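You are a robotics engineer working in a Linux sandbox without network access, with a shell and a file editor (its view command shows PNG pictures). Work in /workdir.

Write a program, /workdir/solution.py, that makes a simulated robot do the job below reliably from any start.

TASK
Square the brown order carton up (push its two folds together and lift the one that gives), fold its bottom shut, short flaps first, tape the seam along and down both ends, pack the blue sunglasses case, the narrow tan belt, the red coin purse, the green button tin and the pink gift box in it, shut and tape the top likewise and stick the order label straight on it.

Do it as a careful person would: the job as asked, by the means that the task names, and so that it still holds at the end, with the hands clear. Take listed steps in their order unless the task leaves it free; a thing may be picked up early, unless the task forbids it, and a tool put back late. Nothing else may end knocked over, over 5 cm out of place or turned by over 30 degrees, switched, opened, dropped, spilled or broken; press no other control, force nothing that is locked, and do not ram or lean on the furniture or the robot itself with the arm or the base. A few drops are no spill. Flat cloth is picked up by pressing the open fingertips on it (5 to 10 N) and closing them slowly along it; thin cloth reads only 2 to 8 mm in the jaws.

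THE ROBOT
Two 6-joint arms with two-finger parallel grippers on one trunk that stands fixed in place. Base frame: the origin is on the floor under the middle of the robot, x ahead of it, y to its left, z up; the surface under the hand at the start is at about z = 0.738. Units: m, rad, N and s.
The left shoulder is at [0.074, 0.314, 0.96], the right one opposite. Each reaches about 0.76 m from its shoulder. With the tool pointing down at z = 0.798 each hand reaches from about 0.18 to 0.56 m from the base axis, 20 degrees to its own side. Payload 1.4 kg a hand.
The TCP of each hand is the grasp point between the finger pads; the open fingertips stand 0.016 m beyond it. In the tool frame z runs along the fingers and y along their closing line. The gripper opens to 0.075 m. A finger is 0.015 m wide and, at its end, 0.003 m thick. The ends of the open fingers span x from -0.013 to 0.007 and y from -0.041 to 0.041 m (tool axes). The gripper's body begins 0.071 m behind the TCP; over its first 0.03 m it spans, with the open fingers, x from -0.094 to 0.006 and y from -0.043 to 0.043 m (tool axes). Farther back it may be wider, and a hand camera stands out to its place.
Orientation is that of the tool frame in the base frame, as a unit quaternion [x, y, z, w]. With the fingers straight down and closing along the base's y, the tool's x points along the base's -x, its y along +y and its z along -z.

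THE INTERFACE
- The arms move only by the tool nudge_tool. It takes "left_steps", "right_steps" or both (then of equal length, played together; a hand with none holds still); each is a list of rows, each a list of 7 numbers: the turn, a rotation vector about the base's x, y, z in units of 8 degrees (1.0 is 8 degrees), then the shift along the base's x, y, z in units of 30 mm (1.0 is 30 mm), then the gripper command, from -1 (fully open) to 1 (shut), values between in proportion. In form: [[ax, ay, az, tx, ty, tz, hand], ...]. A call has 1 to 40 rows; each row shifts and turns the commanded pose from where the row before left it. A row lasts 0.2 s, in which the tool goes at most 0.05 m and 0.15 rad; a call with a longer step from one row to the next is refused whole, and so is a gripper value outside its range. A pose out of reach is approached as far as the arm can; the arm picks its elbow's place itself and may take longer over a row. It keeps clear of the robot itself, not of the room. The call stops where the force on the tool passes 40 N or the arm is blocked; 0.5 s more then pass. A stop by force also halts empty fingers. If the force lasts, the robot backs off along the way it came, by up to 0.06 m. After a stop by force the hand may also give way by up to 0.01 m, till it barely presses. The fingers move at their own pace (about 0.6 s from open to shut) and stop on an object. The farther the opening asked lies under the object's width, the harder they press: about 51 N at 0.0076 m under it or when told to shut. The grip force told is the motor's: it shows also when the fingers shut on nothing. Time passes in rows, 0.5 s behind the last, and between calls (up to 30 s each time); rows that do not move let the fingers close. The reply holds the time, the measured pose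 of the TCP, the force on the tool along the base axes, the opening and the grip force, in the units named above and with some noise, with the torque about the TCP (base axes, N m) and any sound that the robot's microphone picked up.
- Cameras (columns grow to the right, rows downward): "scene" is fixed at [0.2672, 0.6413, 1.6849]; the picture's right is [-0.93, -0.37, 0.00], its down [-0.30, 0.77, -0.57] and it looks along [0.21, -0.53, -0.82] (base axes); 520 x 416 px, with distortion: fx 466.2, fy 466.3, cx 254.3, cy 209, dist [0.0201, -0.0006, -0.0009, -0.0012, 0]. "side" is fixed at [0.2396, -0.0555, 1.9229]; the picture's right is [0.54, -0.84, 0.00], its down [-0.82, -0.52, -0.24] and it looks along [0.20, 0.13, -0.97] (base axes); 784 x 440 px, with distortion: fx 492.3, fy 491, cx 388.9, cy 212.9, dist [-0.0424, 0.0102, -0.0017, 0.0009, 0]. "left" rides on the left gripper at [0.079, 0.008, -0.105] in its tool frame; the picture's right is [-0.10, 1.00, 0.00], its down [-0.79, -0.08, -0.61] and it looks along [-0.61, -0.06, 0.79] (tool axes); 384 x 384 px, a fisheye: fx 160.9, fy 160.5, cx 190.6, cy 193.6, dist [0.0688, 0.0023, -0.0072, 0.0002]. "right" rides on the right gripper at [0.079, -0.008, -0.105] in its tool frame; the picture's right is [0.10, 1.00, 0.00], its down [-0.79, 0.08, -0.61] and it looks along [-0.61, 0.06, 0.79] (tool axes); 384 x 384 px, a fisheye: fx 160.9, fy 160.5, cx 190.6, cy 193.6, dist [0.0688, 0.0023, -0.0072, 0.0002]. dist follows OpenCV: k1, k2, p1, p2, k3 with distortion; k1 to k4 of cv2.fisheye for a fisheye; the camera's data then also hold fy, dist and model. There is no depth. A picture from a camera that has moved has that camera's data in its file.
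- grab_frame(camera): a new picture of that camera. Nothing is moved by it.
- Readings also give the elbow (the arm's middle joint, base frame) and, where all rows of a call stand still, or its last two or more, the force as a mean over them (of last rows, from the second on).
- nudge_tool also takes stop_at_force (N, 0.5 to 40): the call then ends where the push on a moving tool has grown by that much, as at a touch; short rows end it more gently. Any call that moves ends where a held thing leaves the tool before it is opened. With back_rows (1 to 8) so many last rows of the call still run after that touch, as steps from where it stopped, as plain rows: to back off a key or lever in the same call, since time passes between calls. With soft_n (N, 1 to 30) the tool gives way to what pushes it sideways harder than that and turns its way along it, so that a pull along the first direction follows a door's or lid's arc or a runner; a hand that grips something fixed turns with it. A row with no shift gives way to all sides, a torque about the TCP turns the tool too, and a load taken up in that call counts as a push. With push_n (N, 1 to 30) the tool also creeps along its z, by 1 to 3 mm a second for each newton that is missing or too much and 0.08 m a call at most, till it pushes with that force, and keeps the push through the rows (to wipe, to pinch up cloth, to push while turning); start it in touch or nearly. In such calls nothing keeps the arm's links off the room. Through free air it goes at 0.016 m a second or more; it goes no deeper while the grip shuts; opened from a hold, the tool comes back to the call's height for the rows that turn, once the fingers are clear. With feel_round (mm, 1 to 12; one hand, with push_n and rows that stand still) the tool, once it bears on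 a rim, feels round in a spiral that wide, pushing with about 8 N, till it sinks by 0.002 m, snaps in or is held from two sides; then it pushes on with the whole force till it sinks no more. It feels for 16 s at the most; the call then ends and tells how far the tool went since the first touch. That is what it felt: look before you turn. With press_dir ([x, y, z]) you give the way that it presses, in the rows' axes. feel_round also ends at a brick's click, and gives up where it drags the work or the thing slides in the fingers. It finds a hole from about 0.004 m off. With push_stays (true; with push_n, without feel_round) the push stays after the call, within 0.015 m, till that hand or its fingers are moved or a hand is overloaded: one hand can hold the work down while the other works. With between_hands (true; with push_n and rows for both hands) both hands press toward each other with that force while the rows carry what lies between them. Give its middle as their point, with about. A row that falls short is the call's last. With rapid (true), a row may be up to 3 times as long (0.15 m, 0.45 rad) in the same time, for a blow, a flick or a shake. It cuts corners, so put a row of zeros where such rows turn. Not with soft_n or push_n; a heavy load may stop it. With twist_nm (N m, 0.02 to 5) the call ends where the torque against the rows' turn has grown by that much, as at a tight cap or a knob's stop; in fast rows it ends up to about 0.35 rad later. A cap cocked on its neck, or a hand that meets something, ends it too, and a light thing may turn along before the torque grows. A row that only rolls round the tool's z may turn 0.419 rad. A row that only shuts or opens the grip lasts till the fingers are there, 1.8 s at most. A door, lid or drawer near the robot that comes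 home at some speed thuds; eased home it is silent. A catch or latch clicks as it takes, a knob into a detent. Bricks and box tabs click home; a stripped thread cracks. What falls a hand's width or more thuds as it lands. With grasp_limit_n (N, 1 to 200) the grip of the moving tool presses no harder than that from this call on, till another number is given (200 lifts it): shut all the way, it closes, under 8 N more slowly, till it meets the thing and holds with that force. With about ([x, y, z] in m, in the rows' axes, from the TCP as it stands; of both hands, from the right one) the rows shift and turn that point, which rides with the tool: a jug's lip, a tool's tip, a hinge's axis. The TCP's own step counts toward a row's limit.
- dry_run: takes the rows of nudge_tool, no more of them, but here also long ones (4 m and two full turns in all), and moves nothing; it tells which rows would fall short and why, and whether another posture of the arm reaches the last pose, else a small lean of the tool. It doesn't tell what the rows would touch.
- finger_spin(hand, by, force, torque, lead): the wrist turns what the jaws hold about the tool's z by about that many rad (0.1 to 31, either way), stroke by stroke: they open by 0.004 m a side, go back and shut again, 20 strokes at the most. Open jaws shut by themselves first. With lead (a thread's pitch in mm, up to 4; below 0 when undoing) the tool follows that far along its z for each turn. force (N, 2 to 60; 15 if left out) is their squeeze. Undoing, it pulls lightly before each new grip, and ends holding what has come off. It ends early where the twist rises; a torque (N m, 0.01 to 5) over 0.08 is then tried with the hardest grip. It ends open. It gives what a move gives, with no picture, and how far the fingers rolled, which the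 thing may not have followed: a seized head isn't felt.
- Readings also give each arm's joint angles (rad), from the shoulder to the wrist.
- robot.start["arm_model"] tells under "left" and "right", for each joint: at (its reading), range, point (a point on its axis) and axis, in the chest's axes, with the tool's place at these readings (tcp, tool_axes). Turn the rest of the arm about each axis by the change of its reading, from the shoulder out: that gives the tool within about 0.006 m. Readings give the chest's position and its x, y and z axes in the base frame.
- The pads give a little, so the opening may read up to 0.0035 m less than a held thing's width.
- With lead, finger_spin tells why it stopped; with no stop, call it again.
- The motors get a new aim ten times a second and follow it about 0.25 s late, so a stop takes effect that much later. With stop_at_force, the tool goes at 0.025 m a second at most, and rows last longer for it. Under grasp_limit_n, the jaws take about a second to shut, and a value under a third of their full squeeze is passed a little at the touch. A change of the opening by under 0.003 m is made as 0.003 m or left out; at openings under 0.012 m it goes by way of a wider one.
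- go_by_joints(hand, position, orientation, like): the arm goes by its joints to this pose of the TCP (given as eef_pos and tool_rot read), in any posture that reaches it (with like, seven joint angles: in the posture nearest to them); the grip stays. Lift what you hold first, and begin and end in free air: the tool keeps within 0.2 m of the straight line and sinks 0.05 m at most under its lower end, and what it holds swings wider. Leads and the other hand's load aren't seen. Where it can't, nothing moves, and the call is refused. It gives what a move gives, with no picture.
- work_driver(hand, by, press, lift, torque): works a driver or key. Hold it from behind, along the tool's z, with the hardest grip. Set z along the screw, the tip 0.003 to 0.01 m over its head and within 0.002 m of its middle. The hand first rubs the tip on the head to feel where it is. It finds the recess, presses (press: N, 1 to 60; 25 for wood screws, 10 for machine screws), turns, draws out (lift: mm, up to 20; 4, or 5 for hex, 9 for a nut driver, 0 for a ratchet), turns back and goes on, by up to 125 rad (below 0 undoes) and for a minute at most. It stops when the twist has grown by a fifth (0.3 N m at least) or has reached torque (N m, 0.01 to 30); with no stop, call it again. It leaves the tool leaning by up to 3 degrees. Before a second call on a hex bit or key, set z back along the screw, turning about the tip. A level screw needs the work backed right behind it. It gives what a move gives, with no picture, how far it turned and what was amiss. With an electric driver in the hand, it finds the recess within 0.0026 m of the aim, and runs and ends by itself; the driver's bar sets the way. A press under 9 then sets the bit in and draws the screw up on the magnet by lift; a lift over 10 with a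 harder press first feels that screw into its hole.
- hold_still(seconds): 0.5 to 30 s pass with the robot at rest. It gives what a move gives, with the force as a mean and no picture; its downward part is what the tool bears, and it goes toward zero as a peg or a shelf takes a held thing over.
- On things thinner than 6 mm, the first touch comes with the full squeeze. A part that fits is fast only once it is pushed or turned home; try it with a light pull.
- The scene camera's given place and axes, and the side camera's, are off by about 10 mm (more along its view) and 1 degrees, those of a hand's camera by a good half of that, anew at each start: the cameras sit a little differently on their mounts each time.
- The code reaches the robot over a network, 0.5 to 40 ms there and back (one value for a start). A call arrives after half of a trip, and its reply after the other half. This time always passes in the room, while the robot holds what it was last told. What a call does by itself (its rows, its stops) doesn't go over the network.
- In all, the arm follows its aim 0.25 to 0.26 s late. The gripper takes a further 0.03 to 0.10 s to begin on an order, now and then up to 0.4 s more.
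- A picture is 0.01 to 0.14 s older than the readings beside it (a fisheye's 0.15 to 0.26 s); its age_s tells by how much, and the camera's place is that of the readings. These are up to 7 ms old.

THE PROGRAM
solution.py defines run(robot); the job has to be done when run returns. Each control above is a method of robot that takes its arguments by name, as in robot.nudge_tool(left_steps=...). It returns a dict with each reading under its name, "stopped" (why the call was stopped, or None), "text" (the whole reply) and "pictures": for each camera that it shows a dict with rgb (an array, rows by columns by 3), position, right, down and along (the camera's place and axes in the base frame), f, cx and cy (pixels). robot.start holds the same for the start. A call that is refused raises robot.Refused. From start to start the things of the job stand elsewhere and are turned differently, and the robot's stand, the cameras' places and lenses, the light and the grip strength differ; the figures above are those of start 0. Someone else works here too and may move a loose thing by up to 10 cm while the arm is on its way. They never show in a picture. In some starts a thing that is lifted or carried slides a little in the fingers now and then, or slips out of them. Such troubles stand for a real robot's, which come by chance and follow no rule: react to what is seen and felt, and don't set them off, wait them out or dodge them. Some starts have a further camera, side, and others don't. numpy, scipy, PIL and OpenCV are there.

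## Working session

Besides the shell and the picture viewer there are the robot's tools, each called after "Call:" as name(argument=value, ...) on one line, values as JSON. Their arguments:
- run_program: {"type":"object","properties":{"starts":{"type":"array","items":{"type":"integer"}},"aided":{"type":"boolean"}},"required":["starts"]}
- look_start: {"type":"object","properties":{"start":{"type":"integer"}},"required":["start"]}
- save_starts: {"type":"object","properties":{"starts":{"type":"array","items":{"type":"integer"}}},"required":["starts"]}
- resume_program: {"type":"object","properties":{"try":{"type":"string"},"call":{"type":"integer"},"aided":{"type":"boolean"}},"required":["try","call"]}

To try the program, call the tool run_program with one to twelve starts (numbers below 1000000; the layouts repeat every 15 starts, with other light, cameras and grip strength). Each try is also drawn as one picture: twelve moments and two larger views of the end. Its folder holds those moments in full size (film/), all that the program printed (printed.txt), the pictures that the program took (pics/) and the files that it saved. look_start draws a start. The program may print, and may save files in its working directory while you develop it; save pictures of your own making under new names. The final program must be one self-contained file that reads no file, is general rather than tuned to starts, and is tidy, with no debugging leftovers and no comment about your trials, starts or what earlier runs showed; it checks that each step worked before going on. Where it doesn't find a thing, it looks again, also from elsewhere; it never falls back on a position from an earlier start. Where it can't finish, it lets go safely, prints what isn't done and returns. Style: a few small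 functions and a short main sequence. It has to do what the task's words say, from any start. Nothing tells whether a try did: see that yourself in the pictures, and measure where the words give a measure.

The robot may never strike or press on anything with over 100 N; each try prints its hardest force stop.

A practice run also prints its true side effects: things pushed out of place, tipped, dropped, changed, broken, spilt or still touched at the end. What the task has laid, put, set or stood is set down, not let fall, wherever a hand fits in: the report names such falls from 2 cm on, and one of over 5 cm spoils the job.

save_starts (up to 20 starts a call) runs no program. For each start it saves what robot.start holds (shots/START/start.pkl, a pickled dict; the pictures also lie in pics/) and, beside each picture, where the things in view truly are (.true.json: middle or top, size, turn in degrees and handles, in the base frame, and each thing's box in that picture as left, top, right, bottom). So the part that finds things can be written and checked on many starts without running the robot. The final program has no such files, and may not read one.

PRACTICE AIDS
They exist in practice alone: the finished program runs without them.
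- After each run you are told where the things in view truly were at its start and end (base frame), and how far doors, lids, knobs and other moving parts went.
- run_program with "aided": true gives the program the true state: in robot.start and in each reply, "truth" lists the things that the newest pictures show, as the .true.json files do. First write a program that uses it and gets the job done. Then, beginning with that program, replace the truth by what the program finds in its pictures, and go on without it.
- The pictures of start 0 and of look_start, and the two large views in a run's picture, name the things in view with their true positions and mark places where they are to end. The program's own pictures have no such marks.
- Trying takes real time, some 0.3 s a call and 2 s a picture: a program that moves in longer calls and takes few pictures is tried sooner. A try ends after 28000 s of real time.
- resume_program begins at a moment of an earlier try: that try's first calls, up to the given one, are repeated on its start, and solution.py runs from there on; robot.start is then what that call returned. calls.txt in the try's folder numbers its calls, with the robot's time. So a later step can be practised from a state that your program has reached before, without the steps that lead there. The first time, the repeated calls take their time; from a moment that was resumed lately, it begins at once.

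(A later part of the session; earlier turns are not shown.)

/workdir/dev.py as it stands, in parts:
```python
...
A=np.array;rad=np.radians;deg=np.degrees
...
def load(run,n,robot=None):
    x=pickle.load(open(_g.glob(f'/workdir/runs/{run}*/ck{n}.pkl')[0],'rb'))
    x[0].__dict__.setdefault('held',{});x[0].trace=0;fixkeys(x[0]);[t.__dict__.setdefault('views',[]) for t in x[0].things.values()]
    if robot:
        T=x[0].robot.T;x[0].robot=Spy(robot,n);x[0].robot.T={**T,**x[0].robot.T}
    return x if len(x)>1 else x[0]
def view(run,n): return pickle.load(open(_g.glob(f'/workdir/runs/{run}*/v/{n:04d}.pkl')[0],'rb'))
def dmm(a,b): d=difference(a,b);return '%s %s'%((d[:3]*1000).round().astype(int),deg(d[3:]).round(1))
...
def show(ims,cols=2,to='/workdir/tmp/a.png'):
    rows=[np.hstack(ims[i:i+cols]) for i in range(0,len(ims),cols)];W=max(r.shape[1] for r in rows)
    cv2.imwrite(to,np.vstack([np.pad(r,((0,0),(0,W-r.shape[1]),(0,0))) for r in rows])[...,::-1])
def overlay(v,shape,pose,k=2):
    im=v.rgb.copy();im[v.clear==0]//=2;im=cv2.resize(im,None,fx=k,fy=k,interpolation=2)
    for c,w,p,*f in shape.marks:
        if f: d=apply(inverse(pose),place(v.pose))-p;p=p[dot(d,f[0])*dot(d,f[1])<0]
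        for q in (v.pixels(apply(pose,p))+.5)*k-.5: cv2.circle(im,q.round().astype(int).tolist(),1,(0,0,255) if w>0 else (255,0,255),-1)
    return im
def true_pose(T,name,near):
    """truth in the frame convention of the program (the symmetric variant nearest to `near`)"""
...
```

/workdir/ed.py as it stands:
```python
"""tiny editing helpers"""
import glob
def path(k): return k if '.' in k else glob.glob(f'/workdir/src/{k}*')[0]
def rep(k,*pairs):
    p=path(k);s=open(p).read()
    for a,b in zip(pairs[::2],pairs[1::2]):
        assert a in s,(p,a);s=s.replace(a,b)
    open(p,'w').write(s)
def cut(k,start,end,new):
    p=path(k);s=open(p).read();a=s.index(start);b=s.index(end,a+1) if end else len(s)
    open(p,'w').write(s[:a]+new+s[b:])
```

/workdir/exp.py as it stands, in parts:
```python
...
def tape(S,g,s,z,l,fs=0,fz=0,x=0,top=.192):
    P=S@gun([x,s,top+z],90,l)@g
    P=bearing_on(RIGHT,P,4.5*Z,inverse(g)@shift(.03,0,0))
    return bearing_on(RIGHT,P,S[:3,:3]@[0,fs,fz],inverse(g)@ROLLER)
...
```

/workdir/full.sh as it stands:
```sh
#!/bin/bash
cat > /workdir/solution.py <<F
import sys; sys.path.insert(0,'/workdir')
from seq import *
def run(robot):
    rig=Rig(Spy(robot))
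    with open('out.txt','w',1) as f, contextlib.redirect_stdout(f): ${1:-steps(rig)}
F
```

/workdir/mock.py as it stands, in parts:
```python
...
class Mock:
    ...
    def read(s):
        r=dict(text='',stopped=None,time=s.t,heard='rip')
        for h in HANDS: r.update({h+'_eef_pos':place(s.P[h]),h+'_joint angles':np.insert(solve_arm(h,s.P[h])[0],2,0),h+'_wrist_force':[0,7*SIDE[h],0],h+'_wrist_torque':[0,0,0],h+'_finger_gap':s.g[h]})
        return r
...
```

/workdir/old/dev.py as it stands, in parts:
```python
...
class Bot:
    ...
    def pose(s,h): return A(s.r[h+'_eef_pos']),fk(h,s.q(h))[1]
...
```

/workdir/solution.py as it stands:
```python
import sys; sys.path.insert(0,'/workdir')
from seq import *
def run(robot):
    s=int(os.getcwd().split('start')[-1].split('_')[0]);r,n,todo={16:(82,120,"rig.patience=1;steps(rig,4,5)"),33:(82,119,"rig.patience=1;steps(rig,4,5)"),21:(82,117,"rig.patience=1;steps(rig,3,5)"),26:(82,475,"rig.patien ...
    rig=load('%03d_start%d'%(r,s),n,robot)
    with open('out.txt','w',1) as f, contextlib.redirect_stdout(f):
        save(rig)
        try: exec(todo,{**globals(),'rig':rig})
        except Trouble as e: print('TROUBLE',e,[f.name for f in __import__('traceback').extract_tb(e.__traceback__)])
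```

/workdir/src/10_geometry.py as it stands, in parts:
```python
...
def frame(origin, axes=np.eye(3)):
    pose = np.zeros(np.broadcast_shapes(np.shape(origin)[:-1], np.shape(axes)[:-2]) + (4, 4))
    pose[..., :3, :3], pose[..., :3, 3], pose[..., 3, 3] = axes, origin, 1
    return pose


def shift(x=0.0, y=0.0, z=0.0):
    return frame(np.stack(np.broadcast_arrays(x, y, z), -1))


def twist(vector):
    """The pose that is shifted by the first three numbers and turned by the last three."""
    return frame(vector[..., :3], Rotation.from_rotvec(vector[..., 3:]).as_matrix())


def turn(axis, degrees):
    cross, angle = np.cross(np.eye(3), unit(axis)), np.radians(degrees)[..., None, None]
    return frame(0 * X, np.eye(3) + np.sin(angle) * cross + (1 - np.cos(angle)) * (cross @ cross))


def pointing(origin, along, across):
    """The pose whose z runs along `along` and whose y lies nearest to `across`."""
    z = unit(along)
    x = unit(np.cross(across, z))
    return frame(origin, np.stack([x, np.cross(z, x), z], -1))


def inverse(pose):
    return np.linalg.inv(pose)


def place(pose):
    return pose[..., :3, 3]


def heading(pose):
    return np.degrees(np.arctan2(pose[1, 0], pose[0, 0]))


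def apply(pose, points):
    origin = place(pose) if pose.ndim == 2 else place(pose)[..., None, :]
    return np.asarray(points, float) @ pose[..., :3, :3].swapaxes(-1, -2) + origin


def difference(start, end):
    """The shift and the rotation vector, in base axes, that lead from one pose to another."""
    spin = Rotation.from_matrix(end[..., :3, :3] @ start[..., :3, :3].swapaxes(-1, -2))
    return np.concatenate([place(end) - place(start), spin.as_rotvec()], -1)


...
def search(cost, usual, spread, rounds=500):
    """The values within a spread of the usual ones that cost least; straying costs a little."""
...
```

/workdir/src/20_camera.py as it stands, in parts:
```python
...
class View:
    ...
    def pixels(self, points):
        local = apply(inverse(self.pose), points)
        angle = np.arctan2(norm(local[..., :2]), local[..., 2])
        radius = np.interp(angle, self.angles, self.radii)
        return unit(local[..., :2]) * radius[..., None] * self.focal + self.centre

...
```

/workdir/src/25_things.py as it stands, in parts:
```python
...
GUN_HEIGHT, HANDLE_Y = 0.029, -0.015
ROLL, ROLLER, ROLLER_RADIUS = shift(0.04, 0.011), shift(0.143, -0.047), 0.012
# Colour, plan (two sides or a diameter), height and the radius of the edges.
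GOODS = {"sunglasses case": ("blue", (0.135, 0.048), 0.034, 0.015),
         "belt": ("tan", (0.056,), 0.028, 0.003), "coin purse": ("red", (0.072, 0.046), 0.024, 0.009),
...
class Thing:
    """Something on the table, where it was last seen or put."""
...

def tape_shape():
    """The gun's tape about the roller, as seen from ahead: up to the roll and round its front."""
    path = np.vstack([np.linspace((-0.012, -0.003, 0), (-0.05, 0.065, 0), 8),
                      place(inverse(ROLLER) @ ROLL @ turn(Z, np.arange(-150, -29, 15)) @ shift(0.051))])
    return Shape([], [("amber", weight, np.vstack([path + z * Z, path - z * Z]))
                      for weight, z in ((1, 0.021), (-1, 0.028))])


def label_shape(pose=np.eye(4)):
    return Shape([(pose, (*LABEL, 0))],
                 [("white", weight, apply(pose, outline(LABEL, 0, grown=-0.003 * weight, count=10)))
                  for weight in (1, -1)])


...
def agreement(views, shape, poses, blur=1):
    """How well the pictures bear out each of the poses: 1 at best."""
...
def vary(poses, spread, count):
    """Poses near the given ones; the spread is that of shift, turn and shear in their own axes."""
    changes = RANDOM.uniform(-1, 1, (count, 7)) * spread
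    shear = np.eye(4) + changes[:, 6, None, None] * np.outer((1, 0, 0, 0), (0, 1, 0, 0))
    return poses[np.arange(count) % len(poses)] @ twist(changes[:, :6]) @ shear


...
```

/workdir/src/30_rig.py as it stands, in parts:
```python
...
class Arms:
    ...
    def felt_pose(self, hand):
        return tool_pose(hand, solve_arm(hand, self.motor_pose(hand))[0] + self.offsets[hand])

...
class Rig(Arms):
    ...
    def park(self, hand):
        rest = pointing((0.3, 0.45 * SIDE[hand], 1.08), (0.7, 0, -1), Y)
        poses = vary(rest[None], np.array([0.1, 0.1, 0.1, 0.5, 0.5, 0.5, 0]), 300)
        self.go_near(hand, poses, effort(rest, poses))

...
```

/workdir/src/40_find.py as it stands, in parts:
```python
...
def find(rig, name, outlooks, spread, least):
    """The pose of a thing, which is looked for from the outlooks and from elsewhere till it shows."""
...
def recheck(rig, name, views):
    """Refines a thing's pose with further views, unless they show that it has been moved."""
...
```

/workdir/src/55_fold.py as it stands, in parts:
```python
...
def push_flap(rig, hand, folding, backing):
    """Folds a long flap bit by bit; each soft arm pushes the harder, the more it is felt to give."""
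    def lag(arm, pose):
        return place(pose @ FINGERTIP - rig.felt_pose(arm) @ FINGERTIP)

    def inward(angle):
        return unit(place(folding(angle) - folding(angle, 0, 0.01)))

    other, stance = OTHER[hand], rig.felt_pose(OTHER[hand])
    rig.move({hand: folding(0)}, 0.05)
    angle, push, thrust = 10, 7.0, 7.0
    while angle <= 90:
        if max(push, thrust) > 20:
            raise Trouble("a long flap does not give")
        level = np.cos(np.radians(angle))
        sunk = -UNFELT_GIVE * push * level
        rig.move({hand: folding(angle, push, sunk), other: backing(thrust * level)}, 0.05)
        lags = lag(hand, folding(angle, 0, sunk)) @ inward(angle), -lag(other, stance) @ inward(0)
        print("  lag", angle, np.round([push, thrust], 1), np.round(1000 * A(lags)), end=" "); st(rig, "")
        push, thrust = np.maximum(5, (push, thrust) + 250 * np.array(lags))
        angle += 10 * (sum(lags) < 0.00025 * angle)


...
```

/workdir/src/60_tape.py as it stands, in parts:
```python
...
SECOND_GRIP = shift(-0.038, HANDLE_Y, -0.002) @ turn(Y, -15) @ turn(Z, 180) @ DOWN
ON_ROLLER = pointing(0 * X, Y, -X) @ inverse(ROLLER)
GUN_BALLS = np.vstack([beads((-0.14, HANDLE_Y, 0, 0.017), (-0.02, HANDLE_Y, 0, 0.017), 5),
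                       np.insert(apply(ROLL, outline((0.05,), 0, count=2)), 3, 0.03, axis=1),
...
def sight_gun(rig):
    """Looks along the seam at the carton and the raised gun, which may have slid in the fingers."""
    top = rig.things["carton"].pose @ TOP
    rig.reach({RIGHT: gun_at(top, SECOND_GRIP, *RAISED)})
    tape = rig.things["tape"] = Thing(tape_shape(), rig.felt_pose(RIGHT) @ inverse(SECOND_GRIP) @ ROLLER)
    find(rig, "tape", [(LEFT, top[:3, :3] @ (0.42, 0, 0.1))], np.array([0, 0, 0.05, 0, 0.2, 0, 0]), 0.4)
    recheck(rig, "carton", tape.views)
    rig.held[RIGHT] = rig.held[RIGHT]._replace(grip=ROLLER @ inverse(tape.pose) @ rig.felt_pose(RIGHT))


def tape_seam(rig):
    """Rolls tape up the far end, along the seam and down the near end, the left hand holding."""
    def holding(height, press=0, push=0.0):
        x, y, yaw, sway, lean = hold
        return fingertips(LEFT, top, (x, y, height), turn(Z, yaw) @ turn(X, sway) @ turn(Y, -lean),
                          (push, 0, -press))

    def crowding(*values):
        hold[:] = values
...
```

```bash
cd /workdir && cat > tmp/cases.py <<'E'
from dev import *
import dev,glob,re
def carton_cases(runs):
    cases=[]
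    for d in runs:
        run=d[5:];cks=sorted(int(os.path.basename(f)[2:-4]) for f in glob.glob(d+'/ck*.pkl'));G=load(run,cks[0]).gauge
        for l in open(d+'/out.txt'):
            if 'TROUBLE' in l: break
            m=re.match(r'  see (\d+) carton',l)
            if not m: continue
            n=int(m[1])
            try: V=[view(run,n-3),view(run,n)]
            except Exception: continue
            c=V[1].things['carton'];F=true_pose({**V[0].truth,**V[1].truth},'carton',c.pose)
            if V[0].hand==V[1].hand or F is None or len(c.shape.blocks)==1: continue
            cases.append((run,n,V,c,G@F))
    return cases
E
cat > tmp/h2.py <<'E'
sys_=__import__('sys');sys_.path.insert(0,'tmp')
from cases import *
cases=carton_cases(['runs/082_start%d'%s for s in (15,19,25,32)]+['runs/090_start26'])
for run,n,V,c,F in cases[::-2]:
    R=[dev._fit(V,c.shape,c.pose,SHOVED) for k in range(8)];s=A([r[1] for r in R])
    if np.ptp(s)>.08: print(run,n,*['%.2f %s|'%(R[i][1],(difference(F,pointing(place(R[i][0]),R[i][0][:3,2],np.cross(R[i][0][:3,2],R[i][0][:3,0])))[[0,1,5]]*[1000,1000,57.3]).round().astype(int)) for i in np.argsort(-s)[[0,1,4,6,7]]])
print(len(cases)/2)
E
./py tmp/h2.py
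```

```text
082_start32 82 0.84 [0 0 1]| 0.84 [0 1 1]| 0.70 [ 1 17  1]| 0.63 [ 1 21  1]| 0.58 [1 6 1]|
082_start25 96 0.86 [-6 -1  1]| 0.86 [-6 -1  1]| 0.82 [-6  0  1]| 0.81 [-6 -1  1]| 0.69 [-5 13  1]|
082_start19 127 0.89 [-2 -1  1]| 0.88 [-3 -1  1]| 0.88 [-3 -1  1]| 0.88 [-2 -1  1]| 0.74 [ -3 -15   2]|
082_start15 148 0.76 [ 7 -1 -1]| 0.76 [-2  2  2]| 0.75 [-2  3  2]| 0.71 [-5  4  4]| 0.65 [ 5  2 -1]|
19.0
```

```bash
cd /workdir && grep -n "def vary" -A32 old/src_081/25_things.py; grep -n "def spot" -A10 old/src_081/40_find.py; grep -n "SHOVED\|skew" old/src_081/*.py src/*.py | cut -c1-170; head -40 runs/082_start32/out.txt | cut -c1-150
```

```text
209:def vary(poses, spread, count):
210-    """Poses near the given ones; the spread is that of shift, turn and shear."""
211-    changes = RANDOM.uniform(-1, 1, (count, 7)) * spread
212-    poses, steps = poses[np.arange(count) % len(poses)], twist(changes[:, :6])
213-    shear = np.eye(3) + changes[:, 6, None, None] * np.outer(X, Y)
214-    return frame(place(poses) + place(steps), steps[:, :3, :3] @ poses[:, :3, :3] @ shear)
215-
216-
217-def on_table(reach, degrees, height=0.0, shear=0.0):
218-    """The spread of a thing that stands on a level surface."""
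219-    return np.array([reach, reach, height, 0, 0, np.radians(degrees), shear])
220-
221-
222-def fit(views, shape, guess, spread, count=1500):
223-    """The pose within the spread of a guess that suits the pictures best, and how well."""
224-    poses = np.vstack([[guess], vary(np.array([guess]), spread, count)])
225-    step = np.minimum(spread, [0.04, 0.04, 0.02, 0.3, 0.3, 0.4, 0.3])
226-    for scale in np.geomspace(1, 0.015, 22):
227-        blur = 6 if scale > 0.6 else 3 if scale > 0.2 else 1
228-        keep = int(3 + 25 * scale)
229-        best = poses[np.argsort(-agreement(views, shape, poses, blur))[:keep]]
230-        poses = np.vstack([best, vary(best, scale * step, 40 + 5 * keep)])
231-        poses = poses[(abs(place(poses) - place(guess)) <= spread[:3] + 1e-6).all(1)]
232-    return best[0], agreement(views, shape, best[:1])[0]
233-
234-
26:def spot(rig, name, views, spread, least, count=1500):
27-    """Notes where the pictures show a thing. Tells whether they do."""
28-    thing = rig.things[name]
29-    pose, score = fit(views, thing.shape, thing.pose, spread, count)
30-    if score > least:
31-        thing.pose = pointing(place(pose), pose[:3, 2], np.cross(pose[:3, 2], pose[:3, 0]))
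32-        thing.views = views
33-        thing.skew = np.degrees(np.arctan(pose[:3, 0] @ pose[:3, 1]))
34-    return score > least
35-
36-
old/src_081/25_things.py:32:        self.shape, self.pose, self.skew, self.views = shape, pose, 0.0, []
old/src_081/40_find.py:33:        thing.skew = np.degrees(np.arctan(pose[:3, 0] @ pose[:3, 1]))
src/25_things.py:34:        self.views, self.score, self.skew = [], 0.0, 0.0
src/40_find.py:32:        thing.skew = np.degrees(np.arctan(pose[:3, 0] @ pose[:3, 1]))
src/50_carton.py:5:SHOVED = on_table(0.11, 25, shear=0.25)
src/50_carton.py:73:    return find(rig, "carton", carton_outlooks(rig, rig.things["carton"].pose), SHOVED, 0.5)
src/50_carton.py:80:    spot(before, views, SHOVED, 0.55)
src/50_carton.py:81:    if not spot(after, views, SHOVED, max(0.5, before.score)):
src/80_label.py:49:    spot(rig.things["carton"], label.views, SHOVED, 0.55)
src/80_label.py:70:    spot(rig.things["carton"], rig.things["label"].views, SHOVED, 0.55)
STEP 0 finding the things
  see 32 table 0.62  [0.215 0.   ] -3  moved 35 
  see 32 board 0.82  [ 0.656 -0.059] -1  moved 111 
  gauge [-7  0  0] [ 0.   0.  -1.2] [ 3. -3. -2. -3. -0. -1.]
32 DONE map_table L[ 0  1 -1] R[-1  0  1] | lw=2 [0.393, 0.117, 0.743] -79.0 0 
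CK 32 t=31
STEP 1 squaring the carton up
  see 38 carton 0.87  [0.403 0.025] 10  moved 1 err [-1  0  0] [0.  0.  0.9]
  see 50 carton 0.80  [0.444 0.012] -2  moved 6 err [2 0 0] [0.  0.  0.7]
  (before 0.33)  see 76 carton 0.87  [0.438 0.007] 87 skew 8 moved 9 err [ 0 -1  0] [-1.   0.1  1.4]
76 DONE square_up L[ 0  0 -1] R[-2 -1 -2] | lw=83 [0.445, 0.028, 0.743] -93.0 0 
CK 76 t=136
STEP 2 standing it bottom up
  see 82 carton 0.60  [0.438 0.017] 87  moved 10 err [0 9 0] [-1.   0.1  0.7]
  (before 0.46)  see 102 carton 0.79  [0.447 0.049] 97 skew 2 moved 6 err [0 0 0] [ 0.  -0.   2.4]
102 DONE tip_over L[2 1 0] R[2 0 0] | lw=89 [0.366, 0.05, 0.877] -83.0 90 
CK 102 t=173
STEP 3 folding the short bottom flaps
  see 108 carton 0.76  [0.445 0.046] 97  moved 3 
  (before 0.72)  see 120 carton 0.72 NO [0.445 0.046] 97  moved 0 err [-1 -1  0] [ 0.  -0.   1.6]
TROUBLE 120 the short flaps still stand up ['fold_short_flaps', 'confirm']
120   state L[0 1 0] R[1 0 0] | lbf=90 lw=89 rbf=92 [0.367, 0.047, 0.877] -83.0 90 
Trying again: the short flaps still stand up.
  see 127 carton 0.75  [0.447 0.047] 97  moved 1 err [1 0 0] [ 0.  -0.   1.5]
  (before 0.72)  see 139 carton 0.76  [0.445 0.046] 95 skew 0 moved 2 err [-1 -1  0] [ 0. -0. -0.]
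139 DONE fold_short_flaps L[2 0 1] R[ 1  1 -1] | lbf=92 lw=89 rbf=92 [0.367, 0.047, 0.877] -83.0 90 
CK 139 t=252
STEP 4 folding the long bottom flaps
  see 145 carton 0.71  [0.448 0.046] 96  moved 2 err [ 1 -1  0] [ 0. -0.  1.]
  see 156 carton 0.68  [0.439 0.028] 159  moved 8 err [1 4 0] [0.  0.  0.3]
  (before 0.54)  see 168 carton 0.63  [0.439 0.026] 160  moved 1 err [1 2 0] [0.  0.  0.8]
168 DONE fold_long_flaps L[-1  1 -1] R[-1  0 -2] | bbf=52 fbf=53 lbf=92 lw=87 rbf=92 [0.413, -0.047, 0.877] -19.0 90 
CK 168 t=314
STEP 5 taping the bottom
  see 174 carton 0.61  [0.439 0.027] 161  moved 0 err [1 2 0] [0.  0.  1.8]
  see 180 tape gun 0.83  [ 0.392 -0.332] -5  moved 5 err [-4 -1  0] [ 0.   0.  -0.3]
  last look 0.73
  see 183 tape gun 0.79  [ 0.392 -0.332] -5  moved 0 err [-4 -1  0] [ 0.   0.  -0.6]
  see 196 tape gun 0.86  [ 0.395 -0.245] -46  moved 2 err [-5  6  0] [ 0.   0.  -1.2]
  last look 0.97
```

```bash
cd /workdir && cat > tmp/e.py <<'E'
from ed import *
cut('25','def vary','def on_table','''def displaced(pose, changes):
    """A pose shifted and turned in level axes that share its heading, and sheared in its own."""
    level = frame(place(pose)) @ turn(Z, heading(pose))
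    shear = np.eye(4) + changes[..., 6, None, None] * np.outer((1, 0, 0, 0), (0, 1, 0, 0))
    return level @ twist(changes[..., :6]) @ inverse(level) @ pose @ shear


''')
cut('25','    poses = np.vstack([[guess], vary',None,'''    trials = spread * RANDOM.uniform(-1, 1, (1, count, 7)) * np.linspace(0, 20, count).clip(0, 1)[:, None]
    step = np.minimum(spread, [0.03, 0.03, 0.02, 0.3, 0.3, 0.3, 0.3])
    for scale in np.geomspace(1, 0.02, 30):
        blur = 6 if scale > 0.7 else 3 if scale > 0.35 else 1
        scores = agreement(views, shape, displaced(guess, np.vstack(trials)), blur)
        scores = scores.reshape(trials.shape[:2]) - (abs(trials) > spread)[..., :3].any(-1)
        rivals = np.argsort(-scores.max(0))[:int(1 + scale * count ** 0.5)]
        best = trials[scores.argmax(0)[rivals], rivals]
        trials = best + scale * step * RANDOM.uniform(-1, 1, (8 + 50 // len(best), *best.shape))
        trials[0] = best
    return displaced(guess, best[0]), scores.max()


''')
rep('30','''vary(rest[None], np.array([0.1, 0.1, 0.1, 0.5, 0.5, 0.5, 0]), 300)''','''rest @ twist(RANDOM.uniform(-1, 1, (300, 6)) * np.repeat([0.1, 0.5], 3))''')
cut('25','def tape_shape','def label_shape','''def tape_shape():
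    """The standing gun's tape about the roller, as seen from ahead: up to the roll and round it."""
    path = np.vstack([apply(ROLLER, np.linspace((-0.012, -0.003, 0), (-0.05, 0.065, 0), 8)),
                      place(ROLL @ turn(Z, np.arange(-150, -29, 15)) @ shift(0.051))])
    return Shape([], [("amber", weight, apply(ON_ROLLER, np.vstack([path + z * Z, path - z * Z])))
                      for weight, z in ((1, 0.021), (-1, 0.028))])


''')
rep('60','ON_ROLLER = pointing(0 * X, Y, -X) @ inverse(ROLLER)\n','')
rep('25','shift(0.143, -0.047), 0.012\n','shift(0.143, -0.047), 0.012\nON_ROLLER = pointing(0 * X, Y, -X) @ inverse(ROLLER)\n')
cut('60','    tape = rig.things["tape"] =','def tape_seam','''    tape = rig.things["tape"] = Thing(tape_shape(), rig.felt_pose(RIGHT) @ inverse(ON_ROLLER @ SECOND_GRIP))
    find(rig, "tape", [(LEFT, top[:3, :3] @ (0.42, 0, 0.1))], np.array([0, 0.05, 0, 0.2, 0, 0, 0]), 0.4)
    recheck(rig, "carton", tape.views)
    rig.held[RIGHT] = rig.held[RIGHT]._replace(grip=inverse(tape.pose @ ON_ROLLER) @ rig.felt_pose(RIGHT))


''')
E
./py tmp/e.py; grep -n "vary" src/*.py *.py tmp/[tfg].py; time ./py tmp/h2.py; cat tmp/f.py tmp/g.py; time ./py tmp/f.py | cut -c1-200
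```

```text
19.0
from dev import *
import dev,glob
fit0=dev._fit
for f in sorted(glob.glob('runs/082*/ck32.pkl')):
    run=f.split('/')[1];rig=load(run,32);V=rig.things['carton'].views or [view(run,int(os.path.basename(x)[:-4])) for x in sorted(glob.glob(f'runs/{run}/v/*.pkl'))[:16]];T={}
    if not hasattr(V[0],'green'):
        for v in V:v.green=rig.greens[v.hand]
    for v in V:T.update(v.truth)
    top=place(rig.things['carton'].pose)[2];o=[];t0=time.time()
    for name,S,g,sp in [("carton", flat_shape(), shift(0.45, 0.05, 0.74), on_table(0.25, 60, 0.03)),("board", board_shape(), shift(0.75, 0, top), on_table(0.25, 45)),("tape gun", gun_shape(), shift(0.5, -0.35, top + GUN_HEIGHT), on_table(0.25, 60)),("tray", tray_shape(), shift(0.5, 0.5, top), on_table(0.25, 90))][:int(sys.argv[1])]+2*[("label feeder", feeder_shape(), shift(0.5, -0.45, top + FEEDER_HEIGHT), on_table(0.25, 60))]:
        P,s=fit0(V,S,g,sp,4000);ref=rig.things[name].pose
        if name=='label feeder': t=T['order label'];ref=getattr(rig,'gauge',np.eye(4))@frame(t['centre'])@turn(Z,t['yaw']+90)
        d=difference(ref,P);o.append('%s %.2f(%.2f) %.0f %.0f°'%(name[:5],s,rig.things[name].score,1000*norm(d[:3]),deg(d[5])))
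    print(run[4:],*o,'%.1fs'%(time.time()-t0),flush=True)
from dev import *
import dev,re,glob
def variant(k):
    dev.evidence.cache_clear();COLOURS['scarlet']=(340,378,.53,1,.1,1)
    COLOURS['pink']=(290,374,.07,.55,.2,1) if k==0 else (280,374,.035,.55,.2,1)
    S=good_shape(*GOODS['gift box'])
    if k==2: S.marks.append(('scarlet',-2,outline((.048,.048),.01,.02)))
    if k==3: COLOURS['pink']=(280,374,.035,.5,.2,1);S.marks.append(('red',-2,outline((.03,.03),.026)))
    return S
for d in sorted(glob.glob('runs/082*')):
    run=d[5:];out=open(d+'/out.txt').read();ns=sorted(set(map(int,re.findall(r'see (\d+) gift box',out))));rig=load(run,32)
    for n in ns[:-1]:
        V=[view(run,m) for m in (n-6,n-3,n) if os.path.exists(f'{d}/v/{m:04d}.pkl')];T={}
        for v in V:T.update(v.truth)
        g=V[-1].things['tray'].pose@shift(z=TRAY_FLOOR);o=[]
        for k in range(4):
            S=variant(k);P,s=dev._fit(V,S,g,on_table(.2,90),4000);F=rig.gauge@true_pose(T,'gift box',P);e=difference(F,P)
            r=dev._fit(V,S,frame([*place(rig.gauge@true_pose(T,'coin purse',P))[:2],g[2,3]]),on_table(.02,90),200)[1]
            o.append('%.2f/%.2f %3.0f %3.0f %3.0f°'%(s,r,*1000*e[:2],deg(e[5])))
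        print(run[4:],n,len(V),*o,sep=' | ',flush=True)
real	0m52.385s
user	0m51.355s
sys	0m1.222s
Traceback (most recent call last):
  File "/workdir/tmp/f.py", line 10, in <module>
    for name,S,g,sp in [("carton", flat_shape(), shift(0.45, 0.05, 0.74), on_table(0.25, 60, 0.03)),("board", board_shape(), shift(0.75, 0, top), on_table(0.25, 45)),("tape gun", gun_shape(), shift(0.5, -0.35, top + GUN_HEIGHT), on_table(0.25, 60)),("tray", tray_shape(), shift(0.5, 0.5, top), on_table(0.25, 90))][:int(sys.argv[1])]+2*[("label feeder", feeder_shape(), shift(0.5, -0.45, top + FEEDER_HEIGHT), on_table(0.25, 60))]:
                                                                                                                                                                                                                                                                                                                                ~~~~~~~~^^^
IndexError: list index out of range

real	0m0.335s
user	0m0.302s
sys	0m0.034s
```

```bash
cd /workdir && ./py tmp/f.py 4 2>&1 | cut -c1-200; cat mock.py tmp/t.py
```

```text
start15 carto 0.78(0.78) 1 -0° board 0.83(0.83) 0 0° tape  0.64(0.64) 0 -0° tray 0.56(0.56) 0 -0° label 0.65(0.54) 3 1° label 0.65(0.54) 3 1° 22.3s
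start16 carto 0.68(0.68) 0 0° board 0.75(0.75) 0 0° tape  0.55(0.55) 0 -0° tray 0.55(0.55) 0 -0° label 0.58(0.49) 6 1° label 0.58(0.49) 6 1° 20.9s
start19 carto 0.81(0.81) 1 -0° board 0.80(0.80) 0 -0° tape  0.69(0.69) 0 -0° tray 0.48(0.48) 0 -0° label 0.66(0.58) 5 1° label 0.66(0.58) 5 1° 20.5s
start20 carto 0.82(0.82) 0 0° board 0.83(0.83) 0 0° tape  0.65(0.65) 1 -0° tray 0.58(0.58) 1 -0° label 0.64(0.46) 11 -1° label 0.64(0.46) 10 -1° 20.0s
start21 carto 0.79(0.79) 1 0° board 0.80(0.80) 0 0° tape  0.65(0.65) 0 0° tray 0.44(0.44) 1 1° label 0.64(0.55) 9 1° label 0.64(0.55) 9 1° 20.4s
start22 carto 0.75(0.75) 0 -0° board 0.80(0.80) 0 0° tape  0.66(0.66) 0 0° tray 0.42(0.42) 1 -0° label 0.62(0.54) 8 -4° label 0.62(0.54) 8 -4° 20.5s
start23 carto 0.73(0.73) 0 -0° board 0.71(0.71) 0 -0° tape  0.57(0.57) 0 0° tray 0.46(0.46) 0 0° label 0.61(0.41) 21 -2° label 0.61(0.41) 21 -2° 20.1s
start24 carto 0.83(0.83) 1 0° board 0.77(0.77) 0 -0° tape  0.67(0.67) 0 -0° tray 0.38(0.38) 1 -0° label 0.66(0.57) 3 0° label 0.65(0.57) 3 1° 21.2s
start25 carto 0.78(0.78) 1 0° board 0.78(0.78) 0 0° tape  0.70(0.70) 1 0° tray 0.54(0.54) 0 -180° label 0.59(0.52) 7 1° label 0.59(0.52) 7 1° 21.3s
start26 carto 0.75(0.75) 0 0° board 0.72(0.72) 0 0° tape  0.64(0.64) 0 -0° tray 0.37(0.37) 0 -180° label 0.55(0.48) 7 1° label 0.55(0.48) 7 1° 21.6s
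start32 carto 0.78(0.78) 0 0° board 0.82(0.82) 0 -0° tape  0.67(0.67) 1 0° tray 0.52(0.52) 0 180° label 0.59(0.55) 3 0° label 0.59(0.55) 3 0° 22.0s
start33 carto 0.76(0.76) 0 0° board 0.53(0.53) 22 -0° tape  0.62(0.62) 0 -0° tray 0.38(0.38) 0 -0° label 0.50(0.51) 8 0° label 0.50(0.51) 8 0° 21.5s
"""kinematics-only stand-in, to check reach and routes offline"""
import dev
from dev import *
_take=dev.take;_crease=dev.crease;_look_at=dev.look_at
class Mock:
    class Refused(Exception): pass
    def __init__(s,poses): s.P=dict(poses);s.g={h:.075 for h in HANDS};s.t=0;s.n=0;s.now={};s.T={};s.start=s.read()
    def read(s):
        r=dict(text='',stopped=None,time=s.t,heard='rip')
        for h in HANDS: r.update({h+'_eef_pos':place(s.P[h]),h+'_joint angles':np.insert(solve_arm(h,s.P[h])[0],2,0),h+'_wrist_force':[0,7*SIDE[h],0],h+'_wrist_torque':[0,0,0],h+'_finger_gap':s.g[h]})
        return r
    def nudge_tool(s,**k):
        s.n+=1
        for h in HANDS:
            for r in map(A,k.get(h+'_steps',[])):
                assert norm(r[3:6])*.03<=.05 and rad(norm(r[:3])*8)<=.15,r
                s.P[h]=frame(place(s.P[h])+.03*r[3:6],Rotation.from_rotvec(rad(8*r[:3])).as_matrix()@s.P[h][:3,:3]);s.g[h]=max((1-r[6])*WIDE/2,getattr(s,'w',0))
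        s.t+=.5+.2*max(len(k.get(h+'_steps',[])) for h in HANDS);return s.read()
    def hold_still(s,seconds): s.t+=seconds;s.n+=1;return s.read()
def mocked(rig):
    fixkeys(rig)
    rig.__dict__.setdefault("held",{});rig.things["tray"].shape=tray_shape();rig.offsets={h:np.zeros(6) for h in HANDS};rig.sent=dict(rig.pose);rig.robot=Mock(rig.pose);rig.reading=rig.robot.start
    [t.__dict__.setdefault("views",[]) for t in rig.things.values()]
    Rig.look=lambda s,*h:[];dev.spot=lambda *a:True
    def play(s,paths,**o):
        for h,P in paths.items():
            q,m=solve_arm(h,A(P));w=[f.function for f in __import__('inspect').stack(0)[1:4]]
            if m.min()<0.02: print('!! reach',w,h,m.argmin(),len(P),m.min().round(2),q[m.argmin()])
            th,s.things=s.things,{k:t for k,t in s.things.items() if k=='board'}
            c=s.clearance(h,A(P),other=A(paths.get(OTHER[h],s.pose[OTHER[h]])));c2=s.clearance(h,A(P));s.things=th
            if c.min()<.003: print('!! near',w,h,c.argmin(),len(P),c.min().round(3),'arm' if c2.min()>c.min() else 'body/board')
        return dev._play(s,paths,**o)
    def take(rig,h,n,g,w,*a): rig.robot.w=w;return _take(rig,h,n,g,w,*a)
    dev.take=take;dev.taped_share=lambda *a:1;dev.look_at=lambda *a:_look_at(*a) or [0]
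    def crease(rig,f,a,*m): rig.move({h:f(h,rig.things['carton'].pose,a[h]) for h in HANDS});return _crease(rig,f,a,*m)
    dev.crease=crease;Arms.play=play;return rig
from mock import *
import seq,dev,io
dev.snap=dev.save=dev.st=lambda *a:0
for s in map(int,sys.argv[1:] or (15,16,17,20,21,22,24,25,26,28,29)):
    rig=mocked(pickle.load(open(f'tmp/rig{s}.pkl','rb')));t=time.time();f=io.StringIO();rig.patience=2
    with contextlib.redirect_stdout(f): steps(rig,1)
    print('==',s,'t %.0f cpu %.0f'%(rig.robot.t,time.time()-t),*['\n'+l for l in f.getvalue().split('\n') if l and not l.startswith(('STEP','ALL','  tape'))])
```

```bash
cd /workdir && grep -n "tape" runs/086*/out.txt | cut -c1-150; cat > tmp/k.py <<'E'
from dev import *
import dev,re
n=int(re.search(r'see (\d+) tape 0',open(dev._g.glob('runs/086*/out.txt')[0]).read())[1]);v=view('086',n)
G=v.things['tape'].pose@inverse(ROLLER)@inverse(ON_ROLLER);print(G)
for k in range(3):
    P,s=dev._fit([v],tape_shape(),G@shift(0,.015*k),np.array([0, 0.05, 0, 0.2, 0, 0, 0]));print(s,dmm(np.eye(4),inverse(G)@P))
E
./py tmp/k.py; (./py tmp/t.py 15 17 > tmp/m1.txt 2>&1 & ./py tmp/t.py 28 29 > tmp/m2.txt 2>&1; wait; cat tmp/m1.txt tmp/m2.txt | grep -v "lag\|short" | cut -c1-200)
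```

```text
4:  see 173 tape gun 0.82  [ 0.42  -0.276] -4  moved 6 err [-6 -6  0] [0.  0.  0.8]
5:  [0.77]  [0.77]  see 176 tape gun 0.79  [ 0.421 -0.276] -4  moved 1 err [-5 -5  0] [0.  0.  0.4]
6:  see 189 tape gun 0.86  [ 0.459 -0.268] -54  moved 4 err [-6  1  0] [ 0.   0.  -1.9]
7:  [0.95]  [0.95]  see 192 tape gun 0.88  [ 0.46  -0.267] -53  moved 2 err [-5  3  0] [ 0.   0.  -0.7]
8:  [0.64]  see 200 tape 0.64  [ 0.594 -0.042] -32  moved 2 
23:  see 238 tape gun 0.83  [ 0.448 -0.271] -54  moved 13 err [-6 -3  0] [ 0.  0. -2.]
24:  [0.78]  [0.78]  see 241 tape gun 0.80  [ 0.448 -0.27 ] -53  moved 1 err [-6 -2  0] [ 0.   0.  -1.5]
25:  see 254 tape gun 0.83  [ 0.419 -0.274] -3  moved 2 err [-5 -5  0] [0.  0.  0.5]
32:  tape [1.   1.   0.79 1.  ]
33:277 DONE tape_shut L[-1  0  0] R[ 2 -1  0] | bbf=90 fbf=90 lbf=90 lw=87 rbf=90 [0.365, 0.018, 0.878] -90.0 90 
[[-0.872 -0.346 -0.346  0.594]
 [ 0.317 -0.938  0.138 -0.044]
 [-0.372  0.011  0.928  0.982]
 [ 0.     0.     0.     1.   ]]
0.7591127659432685 [ 0 -6  0] [1.6 0.  0.7]
0.7564223144605732 [ 0 -6  0] [1.4 0.  0.6]
0.7537431708304738 [ 0 -6  0] [1.5 0.  0.6]
== 15 t 973 cpu 78 
!! near ['move', 'roll', 'tape_seam'] right 5 6 -0.002 body/board 
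!! near ['move', 'roll', 'tape_seam'] right 0 20 0.003 body/board
== 17 t 938 cpu 75 
!! near ['move', 'roll', 'tape_seam'] right 5 6 -0.003 body/board
== 28 t 1004 cpu 80 
== 29 t 951 cpu 77 
!! near ['move', 'roll', 'tape_seam'] right 5 6 0.003 body/board
```

```bash
cd /workdir && cat >> tmp/k.py <<'E'
o=[overlay(v,tape_shape(),p,8) for p in (G,P)];c=(v.pixels(place(P))*8).astype(int)
show([i[c[1]-300:c[1]+300,c[0]-300:c[0]+300] for i in o])
E
./py tmp/k.py >/dev/null; sed -n 8,22p runs/086*/out.txt | cut -c1-220
```

```text
  [0.64]  see 200 tape 0.64  [ 0.594 -0.042] -32  moved 2 
  [0.54]  [0.44]  see 200 carton 0.69  [0.439 0.014] 160 skew 2 moved 0 err [-1  1 -1] [0.  0.  2.8]
  # 207 ['heard: rip']
  # 208 ['heard: rip']
  # 211 ['heard: rip']
  # 212 ['heard: rip']
  # 215 ['heard: rip, rip']
  # 216 ['heard: rip']
  # 219 ['heard: rip']
  # 220 ['heard: rip']
  # 223 ['heard: rip']
  # 224 ['heard: rip, snap, rip']
  # 226 ['heard: snap']
232 DONE use_gun L[ 4 -1  0] R[ 1  0 -1] | bbf=90 fbf=90 lbf=90 rbf=90 [0.412, -0.07, 0.878] -23.0 90 
CK 232 t=439
```

View /workdir/tmp/a.png

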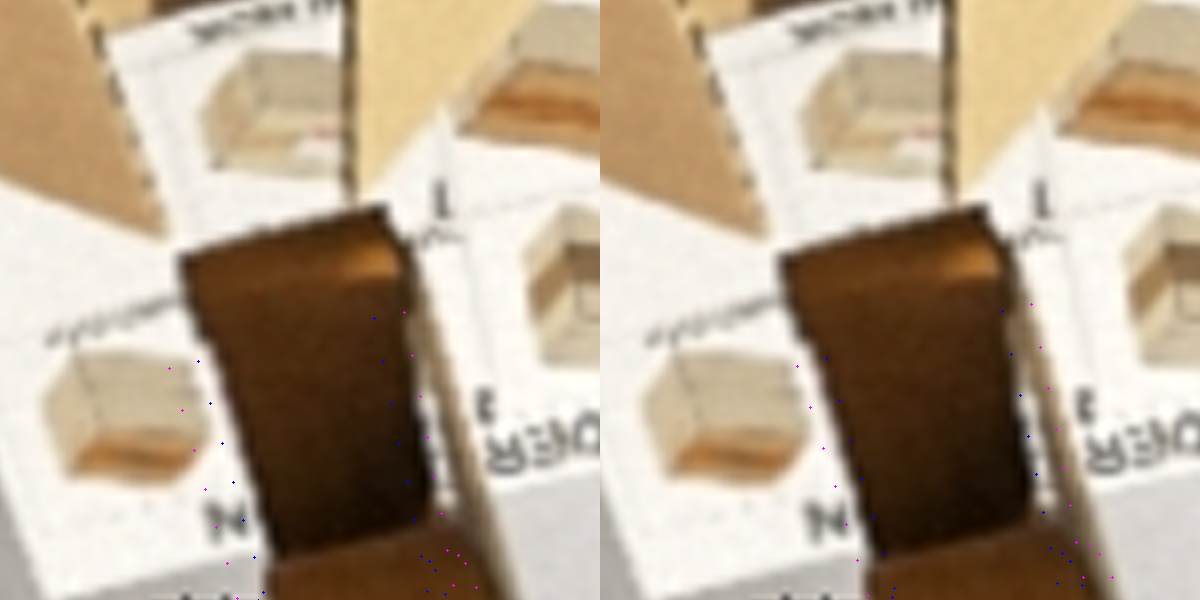

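```bash
cd /workdir && cat > tmp/e.py <<'E'
from ed import *
rep('55','''        print("  lag", angle, np.round([push, thrust], 1), np.round(1000 * A(lags)), end=" "); st(rig, "")\n''','')
E
./py tmp/e.py; cp -r src old/src_091; ./full.sh
```

```text
(no output)
```

Call:
run_program(starts=[55,56,57,58,59,60,61,62,63,64,65,66], aided=true)

```text
start 55: the program ran to its end; ended at 1250 s after 663 calls; force stops 0; side effects: none; picture: runs/091_start55/film.png
truly, at the start (base frame, m): brown order carton middle [0.434, 0.142, 0.742], turned -60.0 degrees; blue sunglasses case middle [0.417, 0.552, 0.762], turned 114.0 degrees; brown order carton inside top [0.395, 0.119, 0.829], turned -60.0 degrees; narrow tan belt middle [0.359, 0.475, 0.759], turned 111.0 degrees; red coin purse middle [0.482, 0.62, 0.757], turned 116.0 degrees; green button tin middle [0.322, 0.568, 0.756], turned 131.0 degrees; pink gift box middle [0.517, 0.532, 0.76], turned 105.0 degrees; order label middle [0.477, -0.394, 0.816], turned -98.0 degrees; red tape gun middle [0.421, -0.249, 0.77], turned 1.0 degrees; label feeder middle [0.503, -0.398, 0.778], turned -98.0 degrees; brown order carton left wall middle [0.416, 0.172, 0.749], turned to 2.0 degrees (shut 90.0, open 0.0); brown order carton left top flap middle [0.494, 0.218, 0.749], turned to 0.0 degrees (shut 90.0, open 0.0); brown order carton left bottom flap middle [0.339, 0.127, 0.749], turned to 0.0 degrees (shut 90.0, open 0.0); cream picking tray middle [0.42, 0.553, 0.747], turned 111.0 degrees; brown order carton front top flap middle [0.515, 0.19, 0.742], turned to 0.0 degrees (shut 90.0, open 0.0); brown order carton front bottom flap middle [0.353, 0.095, 0.742], turned to 0.0 degrees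 (shut 90.0, open 0.0)
truly, at the end (base frame, m): brown order carton middle [0.526, 0.043, 0.793], turned -87.0 degrees; blue sunglasses case middle [0.479, 0.013, 0.765], turned 96.0 degrees; brown order carton inside top [0.44, 0.039, 0.748], turned -87.0 degrees; narrow tan belt middle [0.405, -0.023, 0.762], turned 34.0 degrees; red coin purse middle [0.482, 0.015, 0.794], turned -84.0 degrees; green button tin middle [0.408, -0.021, 0.787], turned 0.0 degrees; pink gift box middle [0.4, 0.039, 0.759], turned 92.0 degrees; order label middle [0.399, 0.034, 0.845], turned 4.0 degrees; label feeder middle [0.503, -0.398, 0.778], turned -98.0 degrees; red tape gun middle [0.42, -0.25, 0.77], turned 2.0 degrees; cream picking tray middle [0.43, 0.558, 0.747], turned 111.0 degrees; brown order carton right wall middle [0.445, -0.086, 0.793], turned to 87.8 degrees (shut 90.0, open 0.0); brown order carton right top flap middle [0.442, -0.043, 0.84], turned to 90.0 degrees (shut 90.0, open 0.0)
truly, parts that move: brown order carton left wall turns from 90 (shut) to 0 (open) degrees: 2 at the start, 2 to 135 on the way, 87.8 at the end; brown order carton left top flap turns from 90 (shut) to 0 (open) degrees: 0 at the start, 0 to 155 on the way, 94.3 at the end; brown order carton left bottom flap turns from 90 (shut) to 0 (open) degrees: 0 at the start, 0 to 153.3 on the way, 89.7 at the end; brown order carton front top flap turns from 90 (shut) to 0 (open) degrees: 0 at the start, -0.9 to 90.3 on the way, 90.2 at the end; brown order carton front bottom flap turns from 90 (shut) to 0 (open) degrees: 0 at the start, 0 to 90.4 on the way, 90 at the end; brown order carton right bottom flap turns from 90 (shut) to 0 (open) degrees: -0 at the start, -0 to 153.1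 on the way, 89.7 at the end; brown order carton back bottom flap turns from 90 (shut) to 0 (open) degrees: 0 at the start, 0 to 90.4 on the way, 90 at the end; brown order carton right wall turns from 90 (shut) to 0 (open) degrees: 2 at the start, 2 to 135 on the way, 87.8 at the end

start 56: the program ran to its end; ended at 1144 s after 650 calls; force stops 0; side effects: none; picture: runs/091_start56/film.png
truly, at the start (base frame, m): brown order carton middle [0.486, 0.133, 0.732], turned -70.0 degrees; blue sunglasses case middle [0.595, 0.467, 0.752], turned -68.0 degrees; brown order carton inside top [0.444, 0.118, 0.819], turned -70.0 degrees; narrow tan belt middle [0.657, 0.54, 0.749], turned -71.0 degrees; red coin purse middle [0.527, 0.401, 0.747], turned -66.0 degrees; green button tin middle [0.689, 0.446, 0.746], turned -51.0 degrees; pink gift box middle [0.496, 0.491, 0.75], turned -77.0 degrees; order label middle [0.614, -0.443, 0.806], turned -55.0 degrees; brown order carton back bottom flap middle [0.457, -0.059, 0.742], turned to 0.0 degrees (shut 90.0, open 0.0); brown order carton front bottom flap middle [0.398, 0.101, 0.732], turned to 0.0 degrees (shut 90.0, open 0.0); brown order carton left bottom flap middle [0.39, 0.135, 0.739], turned to 0.0 degrees (shut 90.0, open 0.0); brown order carton back wall middle [0.545, -0.026, 0.742], turned to 178.0 degrees (shut 90.0, open 0.0); brown order carton left wall middle [0.474, 0.166, 0.739], turned to 2.0 degrees (shut 90.0, open 0.0); red tape gun middle [0.541, -0.24, 0.76], turned -1.0 degrees; brown order carton back top flap middle [0.633, 0.006, 0.742], turned to 0.0 degrees (shut 90.0, open 0.0); brown order carton front top flap middle [0.574, 0.165, 0.732], turned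 to 0.0 degrees (shut 90.0, open 0.0)
truly, at the end (base frame, m): brown order carton middle [0.394, 0.01, 0.867], turned -76.0 degrees; blue sunglasses case middle [0.595, 0.467, 0.752], turned -68.0 degrees; brown order carton inside top [0.478, 0.031, 0.912], turned -76.0 degrees; narrow tan belt middle [0.657, 0.54, 0.749], turned -71.0 degrees; red coin purse middle [0.527, 0.401, 0.747], turned -66.0 degrees; green button tin middle [0.689, 0.446, 0.746], turned -51.0 degrees; pink gift box middle [0.496, 0.491, 0.75], turned -77.0 degrees; order label middle [0.614, -0.443, 0.806], turned -55.0 degrees; brown order carton left wall middle [0.449, 0.146, 0.867], turned to 87.9 degrees (shut 90.0, open 0.0); brown order carton left bottom flap middle [0.458, 0.104, 0.912], turned to 93.1 degrees (shut 90.0, open 0.0); brown order carton right wall middle [0.508, -0.09, 0.867], turned to 87.9 degrees (shut 90.0, open 0.0); brown order carton left top flap middle [0.45, 0.146, 0.777], turned to 0.3 degrees (shut 90.0, open 0.0); brown order carton front bottom flap middle [0.436, 0.02, 0.918], turned to 90.2 degrees (shut 90.0, open 0.0); brown order carton right top flap middle [0.508, -0.09, 0.777], turned to 1.3 degrees (shut 90.0, open 0.0); brown order carton front top flap middle [0.394, 0.01, 0.773], turned to 0.2 degrees (shut 90.0, open 0.0); brown order carton back bottom flap middle [0.522, 0.035, 0.918], turned to 90.3 degrees (shut 90.0, open 0.0)
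truly, parts that move: brown order carton back bottom flap turns from 90 (shut) to 0 (open) degrees: 0 at the start, 0 to 90.4 on the way, 90.3 at the end; brown order carton front bottom flap turns from 90 (shut) to 0 (open) degrees: 0 at the start, 0 to 90.4 on the way, 90.2 at the end; brown order carton left bottom flap turns from 90 (shut) to 0 (open) degrees: 0 at the start, 0 to 153.6 on the way, 93.1 at the end; brown order carton back wall turns from 90 (shut) to 0 (open) degrees: 178 at the start, 45 to 178 on the way, 92.1 at the end; brown order carton left wall turns from 90 (shut) to 0 (open) degrees: 2 at the start, 2 to 135 on the way, 87.9 at the end; brown order carton back top flap turns from 90 (shut) to 0 (open) degrees: 0 at the start, -0.3 to 2.2 on the way, 0.6 at the end; brown order carton front top flap turns from 90 (shut) to 0 (open) degrees: 0 at the start, -0.2 to 3.6 on the way, 0.2 at the end; brown order carton left top flap turns from 90 (shut) to 0 (open) degrees: 0 at the start, 0 to 0.5 on the way, 0.3 at the end

start 57: the program ran to its end; ended at 851 s after 490 calls; force stops 0; side effects: none; picture: runs/091_start57/film.png
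truly, at the start (base frame, m): blue sunglasses case middle [0.452, 0.455, 0.757], turned 134.0 degrees; brown order carton inside top [0.352, 0.151, 0.825], turned -95.0 degrees; narrow tan belt middle [0.423, 0.363, 0.754], turned 131.0 degrees; red coin purse middle [0.49, 0.542, 0.752], turned 136.0 degrees; green button tin middle [0.357, 0.438, 0.752], turned 151.0 degrees; pink gift box middle [0.553, 0.471, 0.755], turned 125.0 degrees; order label middle [0.39, -0.424, 0.811], turned -95.0 degrees; label feeder middle [0.416, -0.426, 0.774], turned -95.0 degrees; red tape gun middle [0.389, -0.263, 0.765], turned -5.0 degrees; cream picking tray middle [0.454, 0.457, 0.742], turned 131.0 degrees; brown order carton left bottom flap middle [0.309, 0.19, 0.745], turned to 0.0 degrees (shut 90.0, open 0.0); brown order carton right wall middle [0.38, -0.057, 0.741], turned to 2.0 degrees (shut 90.0, open 0.0); brown order carton right bottom flap middle [0.29, -0.05, 0.741], turned to -0.0 degrees (shut 90.0, open 0.0); brown order carton left wall middle [0.399, 0.183, 0.745], turned to 2.0 degrees (shut 90.0, open 0.0); brown order carton front bottom flap middle [0.303, 0.155, 0.738], turned to 0.0 degrees (shut 90.0, open 0.0); brown order carton back wall middle [0.383, -0.022, 0.748], turned to 178.0 degrees (shut 90.0, open 0.0)
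truly, at the end (base frame, m): brown order carton middle [0.38, -0.006, 0.873], turned -82.0 degrees; blue sunglasses case middle [0.452, 0.455, 0.757], turned 134.0 degrees; brown order carton inside top [0.465, 0.007, 0.917], turned -82.0 degrees; narrow tan belt middle [0.423, 0.363, 0.754], turned 131.0 degrees; red coin purse middle [0.49, 0.542, 0.752], turned 136.0 degrees; green button tin middle [0.357, 0.438, 0.752], turned 151.0 degrees; pink gift box middle [0.553, 0.471, 0.755], turned 125.0 degrees; order label middle [0.39, -0.424, 0.811], turned -95.0 degrees; brown order carton left wall middle [0.448, 0.124, 0.873], turned to 87.8 degrees (shut 90.0, open 0.0); brown order carton left bottom flap middle [0.453, 0.081, 0.917], turned to 93.4 degrees (shut 90.0, open 0.0); brown order carton right wall middle [0.484, -0.117, 0.873], turned to 87.8 degrees (shut 90.0, open 0.0); brown order carton right bottom flap middle [0.479, -0.074, 0.916], turned to 94.1 degrees (shut 90.0, open 0.0); brown order carton left top flap middle [0.449, 0.123, 0.783], turned to 1.1 degrees (shut 90.0, open 0.0); brown order carton front bottom flap middle [0.422, 0.0, 0.923], turned to 90.2 degrees (shut 90.0, open 0.0); brown order carton right top flap middle [0.483, -0.117, 0.783], turned to -0.0 degrees (shut 90.0, open 0.0); red tape gun middle [0.38, -0.269, 0.765], turned -5.0 degrees
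truly, parts that move: brown order carton left bottom flap turns from 90 (shut) to 0 (open) degrees: 0 at the start, 0 to 154.1 on the way, 93.4 at the end; brown order carton right wall turns from 90 (shut) to 0 (open) degrees: 2 at the start, 2 to 91 on the way, 87.8 at the end; brown order carton right bottom flap turns from 90 (shut) to 0 (open) degrees: -0 at the start, -0 to 155.3 on the way, 94.1 at the end; brown order carton left wall turns from 90 (shut) to 0 (open) degrees: 2 at the start, 2 to 135 on the way, 87.8 at the end; brown order carton front bottom flap turns from 90 (shut) to 0 (open) degrees: 0 at the start, 0 to 90.4 on the way, 90.2 at the end; brown order carton back wall turns from 90 (shut) to 0 (open) degrees: 178 at the start, 45 to 178 on the way, 92.1 at the end; brown order carton left top flap turns from 90 (shut) to 0 (open) degrees: 0 at the start, 0 to 1.2 on the way, 1.1 at the end; brown order carton front top flap turns from 90 (shut) to 0 (open) degrees: 0 at the start, -0.4 to 1.5 on the way, -0 at the end

start 58: the program ran to its end; ended at 1275 s after 697 calls; force stops 0; side effects: none; picture: runs/091_start58/film.png
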